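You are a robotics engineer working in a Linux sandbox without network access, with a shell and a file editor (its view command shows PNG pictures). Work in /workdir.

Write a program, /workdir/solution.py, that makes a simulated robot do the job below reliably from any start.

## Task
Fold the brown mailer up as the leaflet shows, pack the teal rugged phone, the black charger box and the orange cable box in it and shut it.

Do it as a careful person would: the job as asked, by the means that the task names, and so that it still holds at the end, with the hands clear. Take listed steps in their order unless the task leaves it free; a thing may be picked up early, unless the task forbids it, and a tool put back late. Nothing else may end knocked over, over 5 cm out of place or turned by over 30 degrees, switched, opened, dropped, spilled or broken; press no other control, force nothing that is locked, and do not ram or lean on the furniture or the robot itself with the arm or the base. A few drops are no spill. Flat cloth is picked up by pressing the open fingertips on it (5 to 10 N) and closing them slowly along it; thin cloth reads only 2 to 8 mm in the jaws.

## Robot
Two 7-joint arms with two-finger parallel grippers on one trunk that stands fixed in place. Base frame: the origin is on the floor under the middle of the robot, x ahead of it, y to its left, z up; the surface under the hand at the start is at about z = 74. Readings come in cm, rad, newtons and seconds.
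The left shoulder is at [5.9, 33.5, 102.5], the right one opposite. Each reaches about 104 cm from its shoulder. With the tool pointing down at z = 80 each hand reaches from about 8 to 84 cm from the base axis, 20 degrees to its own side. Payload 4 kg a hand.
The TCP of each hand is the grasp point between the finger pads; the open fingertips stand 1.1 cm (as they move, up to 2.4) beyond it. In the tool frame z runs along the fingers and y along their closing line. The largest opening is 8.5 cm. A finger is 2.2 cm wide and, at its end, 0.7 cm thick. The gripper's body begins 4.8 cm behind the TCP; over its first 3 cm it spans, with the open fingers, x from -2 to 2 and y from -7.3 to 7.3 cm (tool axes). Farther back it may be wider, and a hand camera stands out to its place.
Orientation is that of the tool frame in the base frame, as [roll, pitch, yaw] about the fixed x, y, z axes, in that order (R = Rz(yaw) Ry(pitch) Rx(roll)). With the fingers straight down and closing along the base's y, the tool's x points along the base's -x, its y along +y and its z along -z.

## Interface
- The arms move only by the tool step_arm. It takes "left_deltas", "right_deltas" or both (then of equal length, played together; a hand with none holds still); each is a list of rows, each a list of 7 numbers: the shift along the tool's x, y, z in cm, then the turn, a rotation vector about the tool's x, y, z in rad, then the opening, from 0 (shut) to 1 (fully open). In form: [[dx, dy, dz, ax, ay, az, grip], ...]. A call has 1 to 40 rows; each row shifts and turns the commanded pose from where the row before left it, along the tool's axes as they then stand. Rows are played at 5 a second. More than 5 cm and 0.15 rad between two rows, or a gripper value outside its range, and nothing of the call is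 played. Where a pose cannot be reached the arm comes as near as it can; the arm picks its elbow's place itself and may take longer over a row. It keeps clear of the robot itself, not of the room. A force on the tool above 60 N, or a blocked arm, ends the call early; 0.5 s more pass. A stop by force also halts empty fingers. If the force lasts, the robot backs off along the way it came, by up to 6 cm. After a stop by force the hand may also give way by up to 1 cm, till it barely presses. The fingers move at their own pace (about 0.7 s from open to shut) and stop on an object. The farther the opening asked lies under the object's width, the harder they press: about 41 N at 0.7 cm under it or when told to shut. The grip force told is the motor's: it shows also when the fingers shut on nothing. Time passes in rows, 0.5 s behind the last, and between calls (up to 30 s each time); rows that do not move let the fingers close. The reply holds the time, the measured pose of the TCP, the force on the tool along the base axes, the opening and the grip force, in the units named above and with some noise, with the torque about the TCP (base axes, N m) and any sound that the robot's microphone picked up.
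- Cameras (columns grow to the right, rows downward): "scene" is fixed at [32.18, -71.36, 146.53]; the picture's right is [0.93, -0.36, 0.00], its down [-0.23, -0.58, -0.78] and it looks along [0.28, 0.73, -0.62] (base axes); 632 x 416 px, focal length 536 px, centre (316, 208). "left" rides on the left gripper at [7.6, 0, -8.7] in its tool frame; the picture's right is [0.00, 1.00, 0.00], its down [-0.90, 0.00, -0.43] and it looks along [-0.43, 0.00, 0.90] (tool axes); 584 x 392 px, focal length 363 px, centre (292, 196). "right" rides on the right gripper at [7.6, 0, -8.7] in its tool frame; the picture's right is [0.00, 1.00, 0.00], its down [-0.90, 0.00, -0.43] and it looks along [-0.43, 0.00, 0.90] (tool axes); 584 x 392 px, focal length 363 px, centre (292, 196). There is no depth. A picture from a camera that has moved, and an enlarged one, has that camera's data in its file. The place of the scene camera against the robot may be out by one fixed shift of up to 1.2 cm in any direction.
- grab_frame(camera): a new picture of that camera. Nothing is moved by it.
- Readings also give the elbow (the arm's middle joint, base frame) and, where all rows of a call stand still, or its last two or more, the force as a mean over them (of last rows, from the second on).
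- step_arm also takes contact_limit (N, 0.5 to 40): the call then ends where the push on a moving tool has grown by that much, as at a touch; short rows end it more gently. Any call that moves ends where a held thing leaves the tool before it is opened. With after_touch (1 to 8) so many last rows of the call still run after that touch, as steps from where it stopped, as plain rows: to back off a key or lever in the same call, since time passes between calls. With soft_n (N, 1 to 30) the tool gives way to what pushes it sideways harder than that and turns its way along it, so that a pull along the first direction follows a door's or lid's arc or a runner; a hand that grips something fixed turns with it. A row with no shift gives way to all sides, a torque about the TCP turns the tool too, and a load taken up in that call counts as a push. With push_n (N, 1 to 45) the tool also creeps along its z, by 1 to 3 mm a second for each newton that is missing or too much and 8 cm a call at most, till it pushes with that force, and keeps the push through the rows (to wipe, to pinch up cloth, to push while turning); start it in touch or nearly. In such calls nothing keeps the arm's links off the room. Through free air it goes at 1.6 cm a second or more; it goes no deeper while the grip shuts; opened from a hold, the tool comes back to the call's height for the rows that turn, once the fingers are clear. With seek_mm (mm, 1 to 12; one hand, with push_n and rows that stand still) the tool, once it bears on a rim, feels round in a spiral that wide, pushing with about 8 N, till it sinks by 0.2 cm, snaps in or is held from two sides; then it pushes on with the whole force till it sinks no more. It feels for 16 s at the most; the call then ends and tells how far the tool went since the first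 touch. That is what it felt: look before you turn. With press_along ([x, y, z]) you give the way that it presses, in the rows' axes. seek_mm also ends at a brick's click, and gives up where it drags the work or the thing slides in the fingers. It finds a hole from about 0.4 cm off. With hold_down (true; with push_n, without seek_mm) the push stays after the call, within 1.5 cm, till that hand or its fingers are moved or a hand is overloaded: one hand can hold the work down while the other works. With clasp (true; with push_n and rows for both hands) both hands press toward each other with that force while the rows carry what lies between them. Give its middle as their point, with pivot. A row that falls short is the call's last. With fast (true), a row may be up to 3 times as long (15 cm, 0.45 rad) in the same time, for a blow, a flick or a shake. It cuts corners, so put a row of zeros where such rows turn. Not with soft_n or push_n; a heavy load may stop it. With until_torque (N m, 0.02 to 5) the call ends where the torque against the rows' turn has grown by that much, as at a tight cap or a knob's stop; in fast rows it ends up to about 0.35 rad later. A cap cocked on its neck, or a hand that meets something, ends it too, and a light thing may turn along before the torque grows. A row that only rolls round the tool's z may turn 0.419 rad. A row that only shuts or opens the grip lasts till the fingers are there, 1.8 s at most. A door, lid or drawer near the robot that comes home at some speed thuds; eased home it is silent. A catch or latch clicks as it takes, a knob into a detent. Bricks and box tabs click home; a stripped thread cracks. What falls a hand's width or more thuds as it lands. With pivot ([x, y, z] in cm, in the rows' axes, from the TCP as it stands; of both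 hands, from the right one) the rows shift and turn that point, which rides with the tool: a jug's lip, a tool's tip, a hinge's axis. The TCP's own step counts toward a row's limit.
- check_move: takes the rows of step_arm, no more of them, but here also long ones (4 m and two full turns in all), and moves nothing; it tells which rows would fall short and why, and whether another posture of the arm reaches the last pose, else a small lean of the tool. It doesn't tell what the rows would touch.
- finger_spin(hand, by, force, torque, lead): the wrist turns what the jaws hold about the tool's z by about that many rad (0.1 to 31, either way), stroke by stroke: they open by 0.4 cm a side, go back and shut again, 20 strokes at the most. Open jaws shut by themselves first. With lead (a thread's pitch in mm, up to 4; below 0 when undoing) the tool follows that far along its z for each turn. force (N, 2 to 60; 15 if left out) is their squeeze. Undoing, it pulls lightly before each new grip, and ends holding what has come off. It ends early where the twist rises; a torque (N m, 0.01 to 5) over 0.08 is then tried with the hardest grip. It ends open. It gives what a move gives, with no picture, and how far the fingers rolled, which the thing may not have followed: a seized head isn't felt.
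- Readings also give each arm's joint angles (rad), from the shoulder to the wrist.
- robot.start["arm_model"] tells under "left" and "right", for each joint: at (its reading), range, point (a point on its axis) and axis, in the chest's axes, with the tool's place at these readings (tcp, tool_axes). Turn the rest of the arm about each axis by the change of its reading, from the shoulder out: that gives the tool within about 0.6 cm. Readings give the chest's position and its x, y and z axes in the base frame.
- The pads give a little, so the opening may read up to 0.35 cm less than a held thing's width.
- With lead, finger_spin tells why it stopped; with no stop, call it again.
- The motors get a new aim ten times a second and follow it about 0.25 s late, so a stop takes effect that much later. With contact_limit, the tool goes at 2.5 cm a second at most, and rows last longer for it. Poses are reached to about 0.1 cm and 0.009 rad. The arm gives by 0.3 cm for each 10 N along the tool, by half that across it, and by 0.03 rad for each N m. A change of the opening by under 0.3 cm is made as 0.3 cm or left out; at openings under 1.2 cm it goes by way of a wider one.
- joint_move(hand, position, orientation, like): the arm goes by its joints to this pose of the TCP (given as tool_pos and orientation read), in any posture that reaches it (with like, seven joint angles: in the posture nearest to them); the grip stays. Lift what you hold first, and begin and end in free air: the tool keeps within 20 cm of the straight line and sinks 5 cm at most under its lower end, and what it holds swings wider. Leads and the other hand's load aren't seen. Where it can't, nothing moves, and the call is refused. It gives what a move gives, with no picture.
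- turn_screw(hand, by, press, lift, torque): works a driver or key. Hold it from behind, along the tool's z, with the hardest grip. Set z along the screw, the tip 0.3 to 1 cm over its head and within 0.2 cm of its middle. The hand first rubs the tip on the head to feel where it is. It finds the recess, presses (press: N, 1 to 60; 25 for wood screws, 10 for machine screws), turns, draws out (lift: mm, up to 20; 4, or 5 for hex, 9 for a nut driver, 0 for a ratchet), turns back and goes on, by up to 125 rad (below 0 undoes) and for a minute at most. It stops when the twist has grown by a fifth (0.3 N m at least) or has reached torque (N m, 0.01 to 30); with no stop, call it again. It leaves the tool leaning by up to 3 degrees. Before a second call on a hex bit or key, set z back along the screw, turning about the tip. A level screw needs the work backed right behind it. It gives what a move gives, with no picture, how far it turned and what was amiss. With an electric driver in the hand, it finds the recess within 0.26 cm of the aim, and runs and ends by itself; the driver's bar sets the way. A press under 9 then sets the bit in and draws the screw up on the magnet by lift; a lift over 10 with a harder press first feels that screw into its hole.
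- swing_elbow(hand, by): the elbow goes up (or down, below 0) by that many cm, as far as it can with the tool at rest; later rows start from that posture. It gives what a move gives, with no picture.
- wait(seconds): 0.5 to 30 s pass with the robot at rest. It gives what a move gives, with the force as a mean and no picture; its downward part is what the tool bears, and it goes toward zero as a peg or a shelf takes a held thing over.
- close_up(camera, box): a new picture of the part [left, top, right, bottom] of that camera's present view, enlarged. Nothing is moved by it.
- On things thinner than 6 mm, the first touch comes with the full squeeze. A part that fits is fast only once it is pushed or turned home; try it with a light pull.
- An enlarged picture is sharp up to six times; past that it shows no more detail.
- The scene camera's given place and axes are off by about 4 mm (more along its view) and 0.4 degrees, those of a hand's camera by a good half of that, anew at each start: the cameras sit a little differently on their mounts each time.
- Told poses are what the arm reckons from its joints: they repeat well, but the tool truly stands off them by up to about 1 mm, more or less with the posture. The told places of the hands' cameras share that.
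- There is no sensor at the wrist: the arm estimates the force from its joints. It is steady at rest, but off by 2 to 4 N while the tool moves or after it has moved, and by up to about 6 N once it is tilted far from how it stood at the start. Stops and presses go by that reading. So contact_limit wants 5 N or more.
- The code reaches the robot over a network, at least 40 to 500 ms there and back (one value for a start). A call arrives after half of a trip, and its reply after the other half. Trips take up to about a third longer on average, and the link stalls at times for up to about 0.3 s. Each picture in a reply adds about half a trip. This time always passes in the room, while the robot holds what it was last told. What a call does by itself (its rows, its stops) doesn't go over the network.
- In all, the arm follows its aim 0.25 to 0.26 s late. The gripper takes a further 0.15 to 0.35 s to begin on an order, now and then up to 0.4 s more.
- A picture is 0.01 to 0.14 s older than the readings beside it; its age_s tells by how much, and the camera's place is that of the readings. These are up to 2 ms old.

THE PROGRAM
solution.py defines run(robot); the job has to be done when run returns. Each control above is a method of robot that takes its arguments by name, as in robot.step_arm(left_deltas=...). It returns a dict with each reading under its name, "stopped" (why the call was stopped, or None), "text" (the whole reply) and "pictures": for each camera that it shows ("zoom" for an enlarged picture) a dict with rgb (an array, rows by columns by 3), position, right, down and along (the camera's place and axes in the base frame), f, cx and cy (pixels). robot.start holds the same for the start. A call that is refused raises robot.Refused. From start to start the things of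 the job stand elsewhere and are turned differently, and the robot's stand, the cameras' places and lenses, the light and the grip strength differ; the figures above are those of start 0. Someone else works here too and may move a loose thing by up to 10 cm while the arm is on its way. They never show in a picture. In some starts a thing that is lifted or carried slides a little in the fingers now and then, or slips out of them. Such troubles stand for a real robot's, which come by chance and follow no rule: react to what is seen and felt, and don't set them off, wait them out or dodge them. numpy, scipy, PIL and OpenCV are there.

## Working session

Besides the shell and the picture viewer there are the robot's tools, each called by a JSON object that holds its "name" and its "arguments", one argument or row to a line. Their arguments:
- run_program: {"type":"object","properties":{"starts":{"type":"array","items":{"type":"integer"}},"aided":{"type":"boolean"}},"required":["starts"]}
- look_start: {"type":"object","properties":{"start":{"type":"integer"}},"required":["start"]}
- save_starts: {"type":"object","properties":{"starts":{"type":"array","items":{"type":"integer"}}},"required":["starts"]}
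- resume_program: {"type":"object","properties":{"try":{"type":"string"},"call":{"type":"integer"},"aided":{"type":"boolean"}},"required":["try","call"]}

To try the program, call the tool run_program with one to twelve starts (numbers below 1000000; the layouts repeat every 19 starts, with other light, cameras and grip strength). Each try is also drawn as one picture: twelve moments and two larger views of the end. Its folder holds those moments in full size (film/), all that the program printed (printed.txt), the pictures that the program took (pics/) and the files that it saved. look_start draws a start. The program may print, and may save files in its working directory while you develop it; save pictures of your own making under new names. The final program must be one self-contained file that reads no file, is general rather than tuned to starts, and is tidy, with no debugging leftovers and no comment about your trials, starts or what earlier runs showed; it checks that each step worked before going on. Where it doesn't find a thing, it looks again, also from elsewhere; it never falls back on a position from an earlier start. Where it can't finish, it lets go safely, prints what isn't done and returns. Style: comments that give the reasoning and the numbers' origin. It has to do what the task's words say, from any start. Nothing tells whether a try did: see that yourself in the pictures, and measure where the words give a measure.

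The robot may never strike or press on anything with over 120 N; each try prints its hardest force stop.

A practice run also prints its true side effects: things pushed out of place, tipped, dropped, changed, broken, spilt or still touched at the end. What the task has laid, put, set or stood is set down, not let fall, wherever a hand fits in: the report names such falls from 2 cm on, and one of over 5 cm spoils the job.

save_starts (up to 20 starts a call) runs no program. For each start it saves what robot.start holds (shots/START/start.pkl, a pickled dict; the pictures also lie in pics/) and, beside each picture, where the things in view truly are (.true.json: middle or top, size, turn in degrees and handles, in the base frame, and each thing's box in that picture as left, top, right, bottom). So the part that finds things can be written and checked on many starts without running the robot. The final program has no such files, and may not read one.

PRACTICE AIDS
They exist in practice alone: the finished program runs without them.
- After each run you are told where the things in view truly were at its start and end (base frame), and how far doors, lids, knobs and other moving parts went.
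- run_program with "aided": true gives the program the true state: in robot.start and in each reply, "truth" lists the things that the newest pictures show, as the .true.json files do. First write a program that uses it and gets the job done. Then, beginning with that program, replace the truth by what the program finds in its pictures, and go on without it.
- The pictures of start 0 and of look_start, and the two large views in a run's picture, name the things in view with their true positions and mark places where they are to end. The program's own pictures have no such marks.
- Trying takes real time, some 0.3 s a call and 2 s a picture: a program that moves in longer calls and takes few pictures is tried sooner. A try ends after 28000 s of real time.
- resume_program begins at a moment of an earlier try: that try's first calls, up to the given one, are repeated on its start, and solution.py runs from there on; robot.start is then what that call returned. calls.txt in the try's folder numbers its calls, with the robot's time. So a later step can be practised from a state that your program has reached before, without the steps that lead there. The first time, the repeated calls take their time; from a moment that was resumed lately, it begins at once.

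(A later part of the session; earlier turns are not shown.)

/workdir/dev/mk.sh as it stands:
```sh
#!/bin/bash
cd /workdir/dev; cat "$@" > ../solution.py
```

```bash
cd /workdir; head -48 runs/037_start12/log.txt | cut -c1-150
```

```text
   . 1 t12 jump<survey L[-29.5   3.   25.1] F[-0.  0.  0.] w8.51 
   . 2 t24 jump<survey R[29.5  3.  25. ] F[-1.  0.  0.] w8.51 
   . 6 t30 mv<side_view L[ 30.3 -24.   29.5] F[ 1.  0. -0.] w0.00 
   . 8 t33 mv<side_view R[-25.3  28.7  29.7] F[ 0.  1. -2.] w0.00 
   teal r [ 57.7  33.9 131.2] [-0.2  0.1  0.2]
   black  [ 40.7 -30.1  83.6] [-0.  -0.1  0.6]
   orange [ 65.4 -30.8 155.2] [-0.2  0.2  0.2]
   . 10 t38 jump<park L[ 23.7 -16.9  23.8] F[1. 1. 1.] w0.00 
   . 11 t40 mv<grip L[ 24.1 -17.4  25. ] F[1. 0. 1.] w8.47 
   . 12 t43 jump<park R[-18.3  22.7  23.9] F[-0.  0.  0.] w0.00 
   . 13 t45 mv<grip R[-18.8  23.1  25. ] F[0. 0. 0.] w8.51 
#13 t45 survey (59.9 -0.2 133) err -0.2 0.0 0 [30.5  0. ]
   . 14 t49 mv<slide_to L[ 2.1 -7.8  9.1] F[0. 0. 0.] w0.00 
   . 15 t50 mv<slide_to L[ 2.2 -7.8  1.4] F[-0. -0.  1.] w0.00 
   . 16 t52 mv<lower L[ 2.2 -7.8  0.4] F[1. 1. 1.] w0.00 stopped in r
   . 17 t56 mv<slide_to R[-0.3  8.   9. ] F[ 0.  0. -1.] w0.00 
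   . 18 t57 mv<slide_to R[-0.3  8.1  1.3] F[ 1. -1.  0.] w0.00 
   . 19 t59 mv<lower R[-0.3  8.1  0.5] F[0. 0. 1.] w0.00 stopped in r
   . 20 t67 slide_to<square_up L[18.7  4.6  0.4] F[-1. -3.  5.] w0.00 R[3.2 6.5 0.4] F[3. 6. 7.] w0.00 
   . 21 t70 mv<slide_to L[ -1.8 -19.2  16.1] F[0. 0. 0.] w0.00 
   . 22 t72 mv<slide_to R[ 7.3 17.5 16.1] F[-0. -0. -2.] w0.00 
   . 23 t74 jump<park L[-13.8 -25.4  23.9] F[ 1. -0.  0.] w0.00 
   . 24 t76 mv<grip L[-14.1 -25.9  25. ] F[ 0. -0.  0.] w8.51 
   . 25 t79 jump<park R[13.7 25.4 23.9] F[-0. -2.  0.] w0.00 
   . 26 t81 mv<grip R[14.  25.9 25. ] F[-0. -2.  0.] w8.51 
#29 t81 look (56.5 3.8 147) err -0.2 0.0 1 q0.94
   . 30 t87 mv<slide_to L[ 0.3 -8.   8.9] F[-0. -1.  1.] w0.00 
   . 31 t88 mv<slide_to L[ 0.5 -8.   1.5] F[-1.  0.  1.] w0.00 
   . 32 t91 mv<lower L[ 0.4 -8.1  0.4] F[ 1. -1.  1.] w0.00 stopped in r
   . 33 t94 mv<slide_to R[1.6 8.  9. ] F[ 2. -0. -0.] w0.00 
   . 34 t96 mv<slide_to R[1.5 7.9 1.4] F[1. 0. 2.] w0.00 
   . 35 t98 mv<lower R[1.5 7.9 0.5] F[2. 0. 2.] w0.00 stopped in r
   . 36 t105 slide_to<square_up L[14.6  2.7  0.4] F[-0. -4.  7.] w0.00 R[-0.2  8.3  0.4] F[4. 2. 8.] w0.00 
   . 37 t107 mv<slide_to L[ -6.1 -18.3  16. ] F[ 1. -0.  0.] w0.00 
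   . 38 t110 mv<slide_to R[10.9 15.6 16. ] F[ 0. -1. -0.] w0.00 
   . 39 t112 jump<park L[-19.2 -21.6  23.9] F[-0. -1.  1.] w0.00 
   . 40 t115 mv<grip L[-19.6 -22.   25. ] F[-0. -1.  1.] w8.51 
   . 41 t117 jump<park R[19.1 21.6 23.8] F[ 1.  1. -1.] w0.00 
   . 42 t120 mv<grip R[19.6 22.  25. ] F[ 1.  1. -1.] w8.51 
#45 t120 look (54.8 4.1 157) err -0.2 0.0 0 q0.95
   . 46 t126 mv<slide_to L[-1.  -7.9  8.8] F[ 1. -1. -0.] w0.00 
   . 47 t128 mv<slide_to L[-1.2 -8.   1.5] F[-1. -0.  2.] w0.00 
   . 48 t130 mv<lower L[-1.  -8.   0.4] F[ 0. -1.  1.] w0.00 stopped in r
   . 49 t134 mv<slide_to R[3.1 7.5 9. ] F[ 1.  0. -1.] w0.00 
   . 50 t135 mv<slide_to R[3.  7.5 1.4] F[ 1. -1. -0.] w0.00 
   . 51 t137 mv<lower R[3.1 7.5 0.5] F[ 1. -1.  1.] w0.00 stopped in r
   . 52 t144 slide_to<square_up L[13.4  0.4  0.4] F[-0. -4.  8.] w0.00 R[0.1 8.6 0.4] F[4. 1. 8.] w0.00 
   . 53 t146 mv<slide_to L[ -9.5 -16.8  16. ] F[-1. -1.  0.] w0.00 
```

View /workdir/runs/037_start16/film.png

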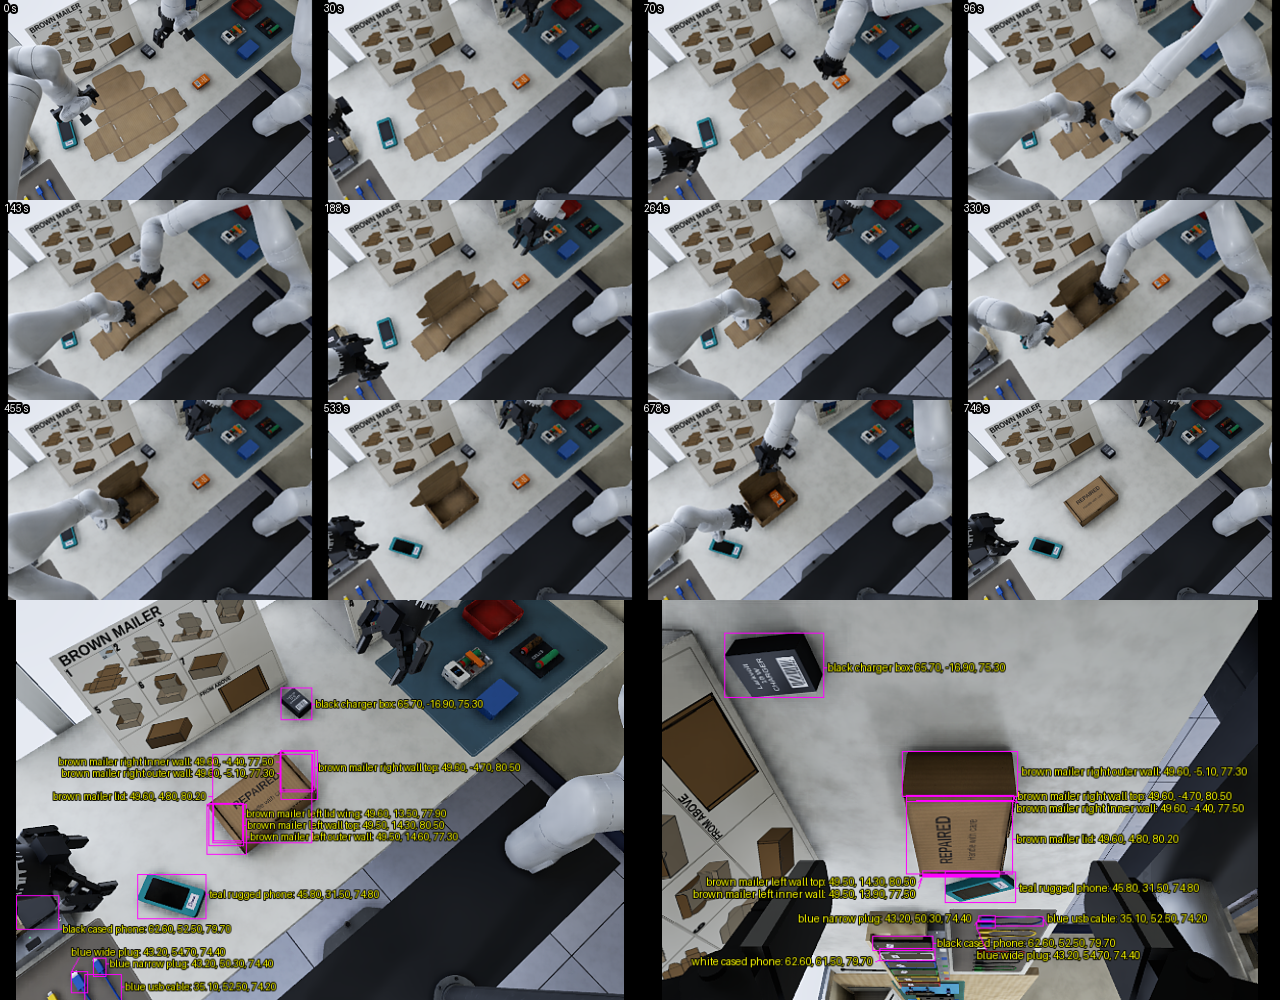

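```bash
cd /workdir && cat mk.sh && wc -l src/*.py && cat src/a_shapes.py
```

```text
#!/bin/bash
cd /workdir/src; cat a_shapes.py b_vision.py c_motion.py d_job.py "$@" > ../solution.py; python3 -m py_compile ../solution.py
  144 src/a_shapes.py
  254 src/b_vision.py
  204 src/c_motion.py
  672 src/d_job.py
   82 src/dbg.py
    6 src/x1.py
 1362 total
"""Fold the brown mailer up, pack the phone and the two small boxes in it, and shut it.

Lengths are in cm, angles in degrees, forces in N. Most moves are written in the mailer's own
frame: origin on the table under the middle of its floor, X to the right, Y towards the lid, Z up.
A side is -1 (left) or +1 (right). The mailer's place and the angles of its creases are found by
fitting a hinged model of the blank to its outline in the pictures.
"""
from typing import NamedTuple

import cv2
import numpy as np
from scipy.optimize import least_squares
from scipy.spatial.transform import Rotation

TABLE = 74.0
LEFT, RIGHT = -1, 1
NAME = {LEFT: 'left', RIGHT: 'right'}
X, Y, Z = np.eye(3)


class Snag(Exception):
    """A move or a step did not go as planned; the step may be tried again."""


class GiveUp(Exception):
    """The job can't be finished."""


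def vec(*values):
    return np.array(values, float)


def unit(v):
    return np.asarray(v, float) / np.linalg.norm(v)


def turn(axis, degrees):
    return cv2.Rodrigues(np.radians(degrees) * np.asarray(axis, float))[0]


def wrap(angle, about=0.0):
    """The same angle, within half a turn of `about`."""
    return about + (angle - about + 180) % 360 - 180


def ramp(value, zero, one):
    return np.clip((value - zero) / (one - zero), 0, 1)


# ---------------------------------------------------------------------------- the things' shapes

# The blank's measures, taken from pictures of it lying flat. Creases lie in the card's mid-plane.
CARD = 0.3
FLOOR_X, FLOOR_Y = 9.83, 5.91        # half the floor, to its creases
OUTER, TOP, INNER = 6.31, 0.66, 5.95  # the three strips of a side wall
FRONT, BACK, LID, FLAP = 6.15, 6.3, 11.44, 5.55
EAR_X, EAR = 9.48, 5.32              # an ear's crease and its length
WING_X = 8.7                         # a lid wing's crease


class Panel(NamedTuple):
    name: str
    parent: str
    crease: tuple   # a point of its crease, on the flat blank
    outward: tuple  # the way it extends from there
    outline: list   # convex, on the flat blank


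def rectangle(x0, x1, y0, y1):
    return [(x0, y0), (x1, y0), (x1, y1), (x0, y1)]


def mailer_panels():
    lid, flap = FLOOR_Y + BACK, FLOOR_Y + BACK + LID
    top, inner = FLOOR_X + OUTER, FLOOR_X + OUTER + TOP
    end, tip = inner + INNER, flap + FLAP
    half_flap = [(8.1, flap), (8.1, tip - 2.0), (7.55, tip - 0.55), (6.1, tip)]
    panels = [
        Panel('floor', '', (0, 0), (0, 1), rectangle(-FLOOR_X, FLOOR_X, -FLOOR_Y, FLOOR_Y)),
        Panel('front', 'floor', (0, -FLOOR_Y), (0, -1), rectangle(-EAR_X, EAR_X, -FLOOR_Y - FRONT, -FLOOR_Y)),
        Panel('back', 'floor', (0, FLOOR_Y), (0, 1), rectangle(-EAR_X, EAR_X, FLOOR_Y, lid)),
        Panel('lid', 'back', (0, lid), (0, 1), rectangle(-WING_X, WING_X, lid, flap)),
        Panel('flap', 'lid', (0, flap), (0, 1), half_flap + [(-x, y) for x, y in half_flap[::-1]])]
    ear = [(EAR_X, 6.1), (14.8, 6.1), (14.8, 10.3), (12.4, 11.75), (EAR_X, 11.8)]
    wing = [(WING_X, 12.3), (10.7, 12.75), (12.4, 13.85), (13.5, 15.45), (13.9, 17.3), (13.9, 21.1), (WING_X, 22.85)]
    strip = [(inner, -5.55), (end, -5.3), (end + 0.15, -4), (end + 0.15, 4), (end, 5.3), (inner, 5.55)]
    for s, side in NAME.items():
        for name, parent, x, f, outline in (
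                ('outer', 'floor', FLOOR_X, 1, rectangle(FLOOR_X, top, -6, 6)),
                ('top', f'{side} outer', top, 1, rectangle(top, inner, -5.55, 5.55)),
                ('inner', f'{side} top', inner, 1, strip),
                ('front ear', 'front', EAR_X, -1, ear), ('back ear', 'back', EAR_X, 1, ear),
                ('wing', 'lid', WING_X, 1, wing)):
            panels.append(Panel(f'{side} {name}', parent, (s * x, 0), (s, 0), [(s * u, f * v) for u, v in outline]))
    return panels


class Shape:
    """Slabs joined by creases. A state is a dict: x, y, z (over the table), yaw and the creases' angles."""

    def __init__(self, colour, panels, thickness):
        self.colour, self.panels = colour, panels
        self.corners, edges = [], []
        for i, panel in enumerate(panels):
            faces = [np.array([(*corner, z) for corner in panel.outline], float) for z in (0, thickness)]
            self.corners.append(np.vstack(faces))
            for face in faces:
                for a, b in zip(face, np.roll(face, -1, 0)):
                    n = int(np.linalg.norm(b - a) / 0.6)
                    edges += [(i, *(a + (b - a) * (k + 0.5) / n), *unit(b - a)) for k in range(n)]
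        edges = np.array(edges)
        self.owner, self.edge_points, self.edge_ways = edges[:, 0].astype(int), edges[:, 1:4], edges[:, 4:]

    def placed(self, state):
        """Each panel's rotation and shift from the flat blank into the base frame."""
        frames = {'': (turn(Z, state['yaw']), vec(state['x'], state['y'], TABLE + state.get('z', 0)))}
        for panel in self.panels:
            R, t = frames[panel.parent]
            fold = turn((panel.outward[1], -panel.outward[0], 0), state.get(panel.name, 0))
            crease = vec(*panel.crease, CARD / 2)
            frames[panel.name] = R @ fold, t + R @ (crease - fold @ crease)
        return [np.array(part) for part in zip(*list(frames.values())[1:])]

    def solids(self, state):
        return [corners @ R.T + t for corners, R, t in zip(self.corners, *self.placed(state))]

    def edges(self, state, along=0.0):
        """Points spread over all edges, moved `along` them."""
        R, t = self.placed(state)
        return np.einsum('nij,nj->ni', R[self.owner], self.edge_points + along * self.edge_ways) + t[self.owner]


class Item(Shape):
    def __init__(self, name, colour, width, length, height):
        outline = rectangle(-width / 2, width / 2, -length / 2, length / 2)
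        super().__init__(colour, [Panel('body', '', (0, 0), (0, 1), outline)], height)
        self.name, self.width, self.length, self.height = name, width, length, height


MAILER = Shape('brown', mailer_panels(), CARD)
PHONE = Item('teal rugged phone', 'teal', 5.8, 12.8, 1.6)
CHARGER = Item('black charger box', 'black', 4.2, 6.2, 2.6)
CABLE = Item('orange cable box', 'orange', 4.0, 7.5, 1.8)
```

```bash
cd /workdir && cat src/b_vision.py
```

```text
# ------------------------------------------------------------------------------------- pictures

def tool_pose(read, hand):
    return vec(*read[f'{hand}_tool_pos']), Rotation.from_euler('xyz', read[f'{hand}_orientation']).as_matrix()


def robot_balls(read):
    """Balls (x, y, z, radius) that cover both arms, to tell which pixels the robot hides."""
    balls = []
    for s, hand in NAME.items():
        p, R = tool_pose(read, hand)
        half = read[f'{hand}_gripper_width'] / 2
        tool = [(0, k * (half + y), z, r) for k in (-1, 1)
                for y, z, r in ((0.4, 1.3, 1.5), (0.4, -0.3, 1.5), (1.5, -2.5, 2.4))]
        tool += [(0, k * 4.3, -6, 3.4) for k in (-1, 1)] + [(0, 0, -z, 5) for z in range(10, 31, 4)]
        tool += [(7.6, 0, -8.7, 2.6), (4.5, 0, -17, 5.5), (-4.5, 0, -13.5, 3.8)]
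        balls += [(*(p + R @ ball[:3]), ball[3]) for ball in tool]
        # The wrist lies 30.9 cm behind the TCP; the links are about 9 cm thick.
        joints = [vec(5.9, -33.5 * s, 102.5), vec(*read[f'{hand}_elbow']), p - 30.9 * R[:, 2]]
        balls += [(*q, 6.5) for a, b in zip(joints, joints[1:]) for q in np.linspace(a, b, 10)]
    return np.array(balls)


class View:
    """One picture, sorted into colours, with the camera's place."""

    def __init__(self, camera, picture, read, error):
        self.camera, self.error = camera, error
        self.position = np.asarray(picture['position'], float)
        self.axes = np.array([picture[k] for k in ('right', 'down', 'along')], float)
        self.f, self.centre = picture['f'], vec(picture['cx'], picture['cy']) - 0.5
        rgb = np.asarray(picture['rgb'], np.float32)
        self.size = rgb.shape[1::-1]
        v, u = np.mgrid[2:self.size[1]:4, 2:self.size[0]:4]
        rays = np.dstack([u - self.centre[0], v - self.centre[1], np.full(u.shape, self.f)]) @ self.axes
        rays /= np.linalg.norm(rays, axis=2, keepdims=True)
        balls = robot_balls(read)
        offsets = balls[:, :3] - self.position
        tangents = (offsets ** 2).sum(1) - balls[:, 3] ** 2
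        hidden = (rays @ offsets[tangents > 0].T > np.sqrt(tangents[tangents > 0])).any(2)
        self.open = cv2.resize(np.float32(~hidden), self.size, interpolation=cv2.INTER_NEAREST)

        # The grey table is the white reference, which takes out the light and the colour cast.
        spots = self.position + rays * ((TABLE - self.position[2]) / np.minimum(rays[..., 2:], -1e-3))
        sample = rgb[v, u]
        grey = (np.ptp(sample, axis=2) < 0.2 * sample.max(2)) & (sample.max(2) > 50)
        table = grey & ~hidden & (abs(spots[..., 0] - 53) < 17) & (abs(spots[..., 1]) < 45)
        white = np.median(sample[table if table.sum() > 100 else grey], axis=0) if grey.any() else vec(160, 160, 160)
        rgb = rgb / np.float32(white)
        self.light = rgb.mean(2)
        # Warmth reads 0 on the table, 0.14 on the card, 0.3 or more on orange and -0.3 on teal, in sun
        # or shade; greenness tells teal (0.1) from blue (0). The 0.1 keeps grain from passing for colour.
        red, green, blue = np.moveaxis(rgb / (rgb.sum(2, keepdims=True) + 0.1), 2, 0)
        warmth = red - blue
        black = ramp(self.light, 0.5, 0.28) * ramp(warmth, 0.1, 0.05) * ramp(rgb[..., 1] - rgb[..., 0], 0.08, 0.05)
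        self.colours = {
            'brown': ramp(warmth, 0.03, 0.11),
            'teal': ramp(warmth, -0.08, -0.16) * ramp(green - (red + blue) / 2, 0.015, 0.05),
            'orange': self.unlabelled(ramp(warmth, 0.19, 0.28)), 'black': self.unlabelled(black)}

    def unlabelled(self, colour):
        """Fill in the print and the barcodes, which are under 2.2 cm wide."""
        distance = (self.position[2] - TABLE) / max(0.5, -self.axes[2, 2])
        size = 2 * int(1.1 * self.f / distance) + 1
        filled = cv2.morphologyEx(colour * self.open, cv2.MORPH_CLOSE, np.ones((size, size), np.uint8))
        return np.maximum(colour, filled)

    def project(self, points, error=None):
        """Pixels and depths. An error holds the camera's shift and turn in its own axes."""
        error = self.error if error is None else error
        d = ((points - self.position) @ self.axes.T - error[:3]) @ cv2.Rodrigues(np.radians(error[3:6]))[0]
        depth = np.maximum(d[..., 2], 1.0)
        return self.centre + self.f * d[..., :2] / depth[..., None], depth

    def at(self, image, pixels):
        """The image's values at these pixels; 0 beyond its border."""
        flat = np.float32(pixels).reshape(-1, 1, 2)
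        parts = [cv2.remap(image, flat[i:i + 30000], None, cv2.INTER_LINEAR) for i in range(0, len(flat), 30000)]
        return np.concatenate(parts).reshape(pixels.shape[:-1])

    def silhouette(self, solids, scale=1.0):
        image = np.zeros((int(self.size[1] * scale), int(self.size[0] * scale)), np.uint8)
        for solid in solids:
            pixels = np.clip((self.project(solid)[0] + 0.5) * scale - 0.5, -4000, 4000)
            cv2.fillConvexPoly(image, cv2.convexHull(np.int32(pixels * 16)), 1, shift=4)
        return image

    def outline(self, shape, state, reach):
        """Pair the model's outline with the colour edges within `reach` cm of it.

        Returns the edge points' numbers, their outward normals and the pixels found, and how
        many points were in plain view."""
        pixels, depth = self.project(shape.edges(state))
        way = self.project(shape.edges(state, 0.05))[0] - pixels
        normal = way[:, ::-1] * (1, -1) / (np.linalg.norm(way, axis=1, keepdims=True) + 1e-9)
        drawn = np.float32(self.silhouette(shape.solids(state), 2))

        def covered(step):
            return self.at(drawn, (pixels + step * normal) * 2 + 0.5) > 0.5

        normal[covered(2)] *= -1
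        seen = np.minimum(self.at(self.open, pixels - 4 * normal), self.at(self.open, pixels + 4 * normal)) > 0.9
        keep = np.flatnonzero(seen & covered(-2) & ~covered(0.8) & ~covered(3) & ~covered(6))
        if len(keep) < 5:
            return keep[:0], normal[:0], pixels[:0], 0
        span = max(3.0, reach * self.f / np.median(depth[keep]))
        steps = np.arange(-span - 2, span + 2, 0.5)
        line = pixels[keep, None] + steps[:, None] * normal[keep, None]
        # Look for a drop from the colour (2 px inside) to none (2 px outside); prefer near ones.
        drop = cv2.filter2D(self.at(self.colours[shape.colour], line), -1, vec(1, 1, 1, 1, 0, -1, -1, -1, -1)[None] / 4)
        drop *= cv2.erode(self.at(self.open, line), np.ones((1, 9), np.uint8))
        best = (drop - 0.2 * (steps / span) ** 2).argmax(1)
        rows = np.flatnonzero(drop[np.arange(len(keep)), best] > 0.45)
        return keep[rows], normal[keep[rows]], line[rows, best[rows]], len(keep)


# -------------------------------------------------------------------------------------- fitting

# How far the cameras may be off (shift, turn), as the robot's description gives it, and how far
# blur may move a colour edge outward or inward.
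CAMERA_SPREAD = {'scene': vec(0.9, 0.9, 1.0, 0.4, 0.4, 0.4, 0.08), 'left': vec(*[0.25] * 6, 0.08),
                 'right': vec(*[0.25] * 6, 0.08)}


def fit(views, shape, start, creases=(), reaches=(1.5, 0.7, 0.35), calibrate=False):
    """Refine a state on the outline in all views. With `calibrate`, the cameras' errors too.

    Returns the state and the share of the visible outline that agrees with it."""
    keys = ['x', 'y', 'yaw', *creases]
    cameras = {view.camera: view.error for view in views} if calibrate else {}
    prior = np.concatenate([[start.get(k, 0) for k in keys], np.zeros(7 * len(cameras))])
    spread = np.concatenate([[3, 3, 15], [8] * len(creases), *[CAMERA_SPREAD[c] for c in cameras]])
    values = np.concatenate([prior[:len(keys)], *cameras.values()])

    def state_of(values):
        return {**start, **dict(zip(keys, values))}

    def misses(values):
        points = shape.edges(state_of(values))
        errors = dict(zip(cameras, values[len(keys):].reshape(-1, 7)))
        result = []
        for view, (index, normal, found, _) in zip(views, pairs):
            error = errors.get(view.camera, view.error)
            pixels, depth = view.project(points[index], error)
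            result.append(((pixels - found) * normal).sum(1) * depth / view.f + error[6])
        return np.concatenate(result)

    def residuals(values):
        # Cauchy loss, so that false edges pull little. Neighbouring points share their errors,
        # so each is trusted to 0.25 cm only, though they scatter by less than 0.1.
        miss = misses(values) / scale
        return np.concatenate([np.sign(miss) * np.sqrt(np.log1p(miss ** 2)) * scale / 0.25, (values - prior) / spread])

    for reach in reaches:
        pairs = [view.outline(shape, state_of(values), reach) for view in views]
        scale = reach / 3
        values = least_squares(residuals, values, method='lm', x_scale=spread, max_nfev=12 * len(values)).x
        for error, new in zip(cameras.values(), values[len(keys):].reshape(-1, 7)):
            error[:] = new
    return state_of(values), (abs(misses(values)) < 0.25).sum() / max(40, sum(pair[3] for pair in pairs))


def best_match(views, shape, states):
    """The state whose silhouette covers the most of the colour and the least of anything else.

    The first one wins where the pictures tell them apart by less than 2 cm2."""
    scores = 2.0 * (np.arange(len(states)) == 0)
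    gains = [cv2.resize((2 * view.colours[shape.colour] - 1) * view.open, None, fx=0.5, fy=0.5,
                        interpolation=cv2.INTER_AREA) for view in views]
    for i, state in enumerate(states):
        solids = shape.solids(state)
        for view, gain in zip(views, gains):
            pixel = 2 * view.project(solids[0][0])[1] / view.f
            scores[i] += (view.silhouette(solids, 0.5) * gain).sum() * pixel ** 2
    return states[int(scores.argmax())]


def plan_view(views, colour, xs, ys, height):
    """A map of the colour on a level plane, the mean of the views that see each spot, and their number."""
    spots = np.dstack([*np.meshgrid(xs, ys), np.full((len(ys), len(xs)), TABLE + height)])
    total, count = np.zeros((2, len(ys), len(xs)), np.float32)
    for view in views:
        pixels = view.project(spots)[0]
        seen = view.at(view.open, pixels)
        total += seen * view.at(view.light if colour == 'light' else view.colours[colour], pixels)
        count += seen
    return total / np.maximum(count, 1e-3), count


def search_mailer(views, state, count=4):
    """The few places within reach where the mailer, folded as in `state`, lies most fully on brown."""
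    solids = MAILER.solids({**state, 'x': 0, 'y': 0, 'yaw': 0})
    points = np.vstack([0.7 * s[:len(s) // 2] + 0.3 * s.mean(0) for s in solids] + [s.mean(0) for s in solids])
    # Whatever is seen of it has to be brown; a place that no camera sees earns nothing.
    gains = [(view.colours['brown'] - 0.75) * view.open for view in views]

    def best(xs, ys, yaw):
        shifts = np.stack([*np.meshgrid(xs, ys), np.zeros((len(ys), len(xs)))], -1).reshape(-1, 1, 3)
        spots = points @ turn(Z, yaw).T + shifts
        scores = sum(view.at(gain, view.project(spots)[0]).sum(1) for view, gain in zip(views, gains))
        return scores.max(), *shifts[scores.argmax(), 0, :2], yaw

    near = np.linspace(-2, 2, 5)
    rough = [best(np.arange(24, 72, 2.5), np.arange(-28, 29, 2.5), yaw) for yaw in range(-180, 180, 8)]
    places = []
    for _, x, y, yaw in sorted((best(x + near, y + near, yaw) for _, x, y, yaw in rough), reverse=True):
        if all(abs(wrap(yaw - place['yaw'])) > 25 for place in places):
            places.append({**state, 'x': x, 'y': y, 'yaw': yaw})
    return places[:count]


def search_item(views, item, edge, count=5):
    """The few places on the table with the item's colour over its footprint and none round it."""
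    xs, ys = np.arange(edge - 2, edge + 56, 0.5), np.arange(-60, 60, 0.5)
    colour, seen = plan_view(views, item.colour, xs, ys, item.height)
    seen = np.minimum(seen, 1)
    grid = np.stack(np.meshgrid(*[np.arange(-10, 10.1, 0.5)] * 2), -1)

    def mean(area, unseen):
        # A hidden spot counts half as much as a seen one, and as `unseen`.
        area, weight = np.float32(area), 0.5 + 0.5 * seen
        return cv2.filter2D(colour * seen + unseen * 0.5 * (1 - seen), -1, area) / cv2.filter2D(weight, -1, area)

    scores = []
    for yaw in range(0, 180, 10):
        beyond = (abs(grid @ turn(Z, yaw)[:2, :2]) - (item.width / 2, item.length / 2)).max(-1)
        # The phone is teal only round its screen: the rim is what counts.
        scores.append(mean((beyond < 0) & (beyond > -1), 0) - 2 * mean((beyond > 1.2) & (beyond < 3), 0.1))
    scores, places = np.array(scores), []
    for _ in range(count):
        k, j, i = np.unravel_index(scores.argmax(), scores.shape)
        places.append({'x': xs[i], 'y': ys[j], 'yaw': 10 * k})
        scores[:, max(0, j - 10):j + 10, max(0, i - 10):i + 10] = -9
    return places


def find_table_edge(views, x_inside):
    """The table's near edge as (x at y = 0, slope in degrees): the first long step from light to
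    dark on the way from `x_inside` towards the robot."""
    xs, ys = np.arange(8, x_inside, 0.25), np.arange(-40, 40, 1.0)
    light, count = plan_view(views, 'light', xs, ys, 0)
    light[count < 0.5] = np.nan
    step = np.nan_to_num(light[:, 4:] - light[:, :-4])
    slopes = np.arange(-6, 6.1, 0.5)
    scores = np.array([np.median([np.roll(row, int(round(y * np.tan(np.radians(slope)) / 0.25)))
                                  for y, row in zip(ys, step)], axis=0) for slope in slopes])
    strong = np.flatnonzero(scores.max(0) > 0.1)
    if not len(strong):
        return None
    scores[:, :max(0, strong[-1] - 8)] = 0
    k, i = np.unravel_index(cv2.blur(scores, (3, 3)).argmax(), scores.shape)
    return xs[i + 2], slopes[k]
```

```bash
cd /workdir && cat src/c_motion.py
```

```text
# --------------------------------------------------------------------------------------- motion

OPENING = 8.5
# Joint angles, the same for both arms, with the elbow up and every joint far from its limits.
EASY_POSTURE = [-0.72, 0.46, -0.65, 1.65, -0.23, 1.18, -1.37]


def tip_reach(grip):
    """How far the fingertips stand beyond the TCP: they swing on 5.75 cm links, from 1.1 open to 2.4 shut."""
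    return np.sqrt(5.75 ** 2 - (grip * OPENING / 2 - 0.57) ** 2) - 3.3


def aim(fingers, camera):
    """Tool axes with the fingers along one direction and the camera's side towards the other."""
    z = unit(fingers)
    x = unit(camera - z * (z @ camera))
    return np.column_stack([x, np.cross(z, x), z])


class Pose(NamedTuple):
    p: np.ndarray
    R: np.ndarray
    grip: float

    def shifted(self, by):
        return self._replace(p=self.p + by)

    def drawn_back(self, distance):
        return self.shifted(-distance * self.R[:, 2])


class Frame:
    """A thing's own axes, for writing poses in."""

    def __init__(self, state):
        self.origin, self.R = vec(state['x'], state['y'], TABLE), turn(Z, state['yaw'])

    def tip(self, point, R, grip=0.0):
        """The pose with the middle of the fingertips at `point`."""
        return Pose(self.origin + self.R @ (point - R[:, 2] * tip_reach(grip)), self.R @ R, grip)

    def pad(self, point, R, grip, side):
        """The pose with the lower edge of one pad at `point`: that of the finger towards `side`."""
        return self.tip(point - R[:, 1] * np.sign(R[:, 1] @ side) * grip * OPENING / 2, R, grip)

    def local(self, point):
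        return self.R.T @ (point - self.origin)


class Crease:
    """A crease through `point`; unbent, its panel runs along `flat` and its inner face looks along `inner`."""

    def __init__(self, point, flat, inner=Z):
        self.point, self.flat, self.inner = np.asarray(point, float), np.asarray(flat, float), inner

    def along(self, angle):
        return self.flat * np.cos(np.radians(angle)) + self.inner * np.sin(np.radians(angle))

    def normal(self, angle):
        return self.along(angle + 90)

    def at(self, angle, radius, out=CARD / 2):
        """A point on the panel's outer face, or `out` from its mid-plane."""
        return self.point + radius * self.along(angle) - out * self.normal(angle)

    def next(self, angle, length):
        """The crease at the panel's far end."""
        return Crease(self.at(angle, length, 0), self.along(angle), self.normal(angle))


class Link:
    """The robot, with its latest readings and what its microphone has heard."""

    def __init__(self, robot):
        self.robot, self.read, self.heard = robot, robot.start, ''

    def call(self, control, **arguments):
        try:
            reply = getattr(self.robot, control)(**arguments)
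        except self.robot.Refused as refusal:
            raise Snag(f'{control} was refused: {refusal}')
        if 'left_tool_pos' in reply:
            self.read = reply
        self.heard += reply.get('heard') or ''
        return reply


class Hand:
    def __init__(self, link, side):
        self.link, self.side, self.name = link, side, NAME[side]
        self.pose = Pose(*tool_pose(link.read, self.name), min(1.0, self.width / OPENING))
        self.load = None  # the item it carries

    @property
    def width(self):
        return self.link.read[f'{self.name}_gripper_width']

    @property
    def tip(self):
        p, R = tool_pose(self.link.read, self.name)
        return p + R[:, 2] * tip_reach(min(1.0, self.width / OPENING))

    def sync(self):
        """Take the measured pose as the commanded one; exact only where nothing presses on the tool."""
        self.pose = Pose(*tool_pose(self.link.read, self.name), self.pose.grip)

    def rows(self, poses):
        """This hand's argument to step_arm, with a row for each pose."""
        rows = [[*a.R.T @ (b.p - a.p), *Rotation.from_matrix(a.R.T @ b.R).as_rotvec(), b.grip]
                for a, b in zip([self.pose, *poses], poses)]
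        return {f'{self.name}_deltas': np.array(rows).tolist()}

    def play(self, poses, **options):
        reply = self.link.call('step_arm', **self.rows(poses), **options)
        self.pose = poses[-1]
        if reply['stopped'] or 'push_n' in options:
            self.sync()
        return reply['stopped']

    def move(self, *goals, step=4.5, hold=0.0, **options):
        """Go through the poses on straight lines, `step` cm a row at most, and stay `hold` seconds.

        Returns whether a contact_limit ended the move."""
        poses = []
        for a, b in zip([self.pose, *goals], goals):
            spin = Rotation.from_matrix(a.R.T @ b.R).as_rotvec()
            n = int(max(np.linalg.norm(b.p - a.p) / step, np.linalg.norm(spin) / 0.14) - 1e-6) + 1
            poses += [Pose(a.p + (b.p - a.p) * t, a.R @ Rotation.from_rotvec(spin * t).as_matrix(), b.grip)
                      for t in np.arange(1, n + 1) / n]
        poses += poses[-1:] * round(5 * hold)
        for _ in range(len(poses) // 40 + 4):
            rows, poses = poses[:40], poses[40:]
            stopped = self.play(rows, **options)
            if self.load and self.width < self.load.width - 0.5:
                item, self.load = self.load, None
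                raise Snag(f'the {item.name} slipped out')
            if stopped and 'left the tool' in stopped:
                # Card that brushes both pads counts as held. Go on from the nearest row.
                nearest = int(np.argmin([np.linalg.norm(row.p - self.pose.p) for row in rows]))
                poses = rows[nearest:] + poses
            elif stopped and 'contact_limit' in options:
                return True
            elif stopped:
                raise Snag(f'the {self.name} hand was stopped: {stopped}')
            if not poses:
                break
        # The arm gives about 1 cm under the hardest push used here.
        if np.linalg.norm(tool_pose(self.link.read, self.name)[0] - goals[-1].p) > 2.0:
            self.sync()
            raise Snag(f'the {self.name} hand fell short')
        return False

    def travel(self, *goals):
        """Like move, for long ways through free air: the wrist rolls the way that never points
        the camera at the shoulder, where the last joint has its stop."""
        poses = []
        for a, b in zip([self.pose, *goals], goals):
            (lean_a, heading_a), (lean_b, heading_b) = self.attitude(a), self.attitude(b)
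            n = int((abs(heading_b - heading_a) + np.degrees(np.linalg.norm(lean_b - lean_a))) / 7.5
                    + np.linalg.norm(b.p - a.p) / 6) + 1
            for t in np.arange(1, n + 1) / n:
                upright = aim(-Z, turn(Z, heading_a + t * (heading_b - heading_a)) @ X)
                lean = Rotation.from_rotvec(lean_a + t * (lean_b - lean_a)).as_matrix()
                poses.append(Pose(a.p + t * (b.p - a.p), lean @ upright, b.grip))
        self.move(*poses, step=4.9, hold=0.2)
        self.sync()

    def away(self, point):
        """The heading from the shoulder to a point."""
        return np.degrees(np.arctan2(point[1] + 33.5 * self.side, point[0] - 5.9))

    def attitude(self, pose):
        """The tool's lean from straight down, and the camera's heading with that lean taken out."""
        axis = np.cross(-Z, pose.R[:, 2])
        lean = axis / (np.linalg.norm(axis) + 1e-12) * np.arctan2(np.linalg.norm(axis), -pose.R[2, 2])
        x = Rotation.from_rotvec(-lean).apply(pose.R[:, 0])
        return lean, wrap(np.degrees(np.arctan2(x[1], x[0])), self.away(pose.p))

    def grip(self, grip, hold=0.6):
        self.move(self.pose._replace(grip=grip), hold=hold)

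    def pinch(self):
        """Shut the fingers on one layer of card."""
        self.grip(0.0)
        if not 0.15 < self.width < 0.7:
            raise Snag(f'the {self.name} hand did not get hold of the card')

    def lower(self, depth, limit=6.0, step=0.25):
        """Go down gently until something is touched; tell whether it was."""
        return self.move(self.pose.shifted(-depth * Z), step=step, contact_limit=limit)

    def press(self, force, seconds=0.6, along=-Z, **options):
        stopped = self.play([self.pose] * round(5 * seconds), push_n=force,
                            press_along=(self.pose.R.T @ along).tolist(), **options)
        if stopped:
            raise Snag(f'the {self.name} hand was stopped: {stopped}')

    def jump(self, pose):
        """Go by the joints into the easy posture: rows let the elbow and wrist drift, this resets them."""
        self.link.call('joint_move', hand=self.name, position=pose.p.tolist(),
                       orientation=Rotation.from_matrix(pose.R).as_euler('xyz').tolist(), like=EASY_POSTURE)
        self.sync()
```

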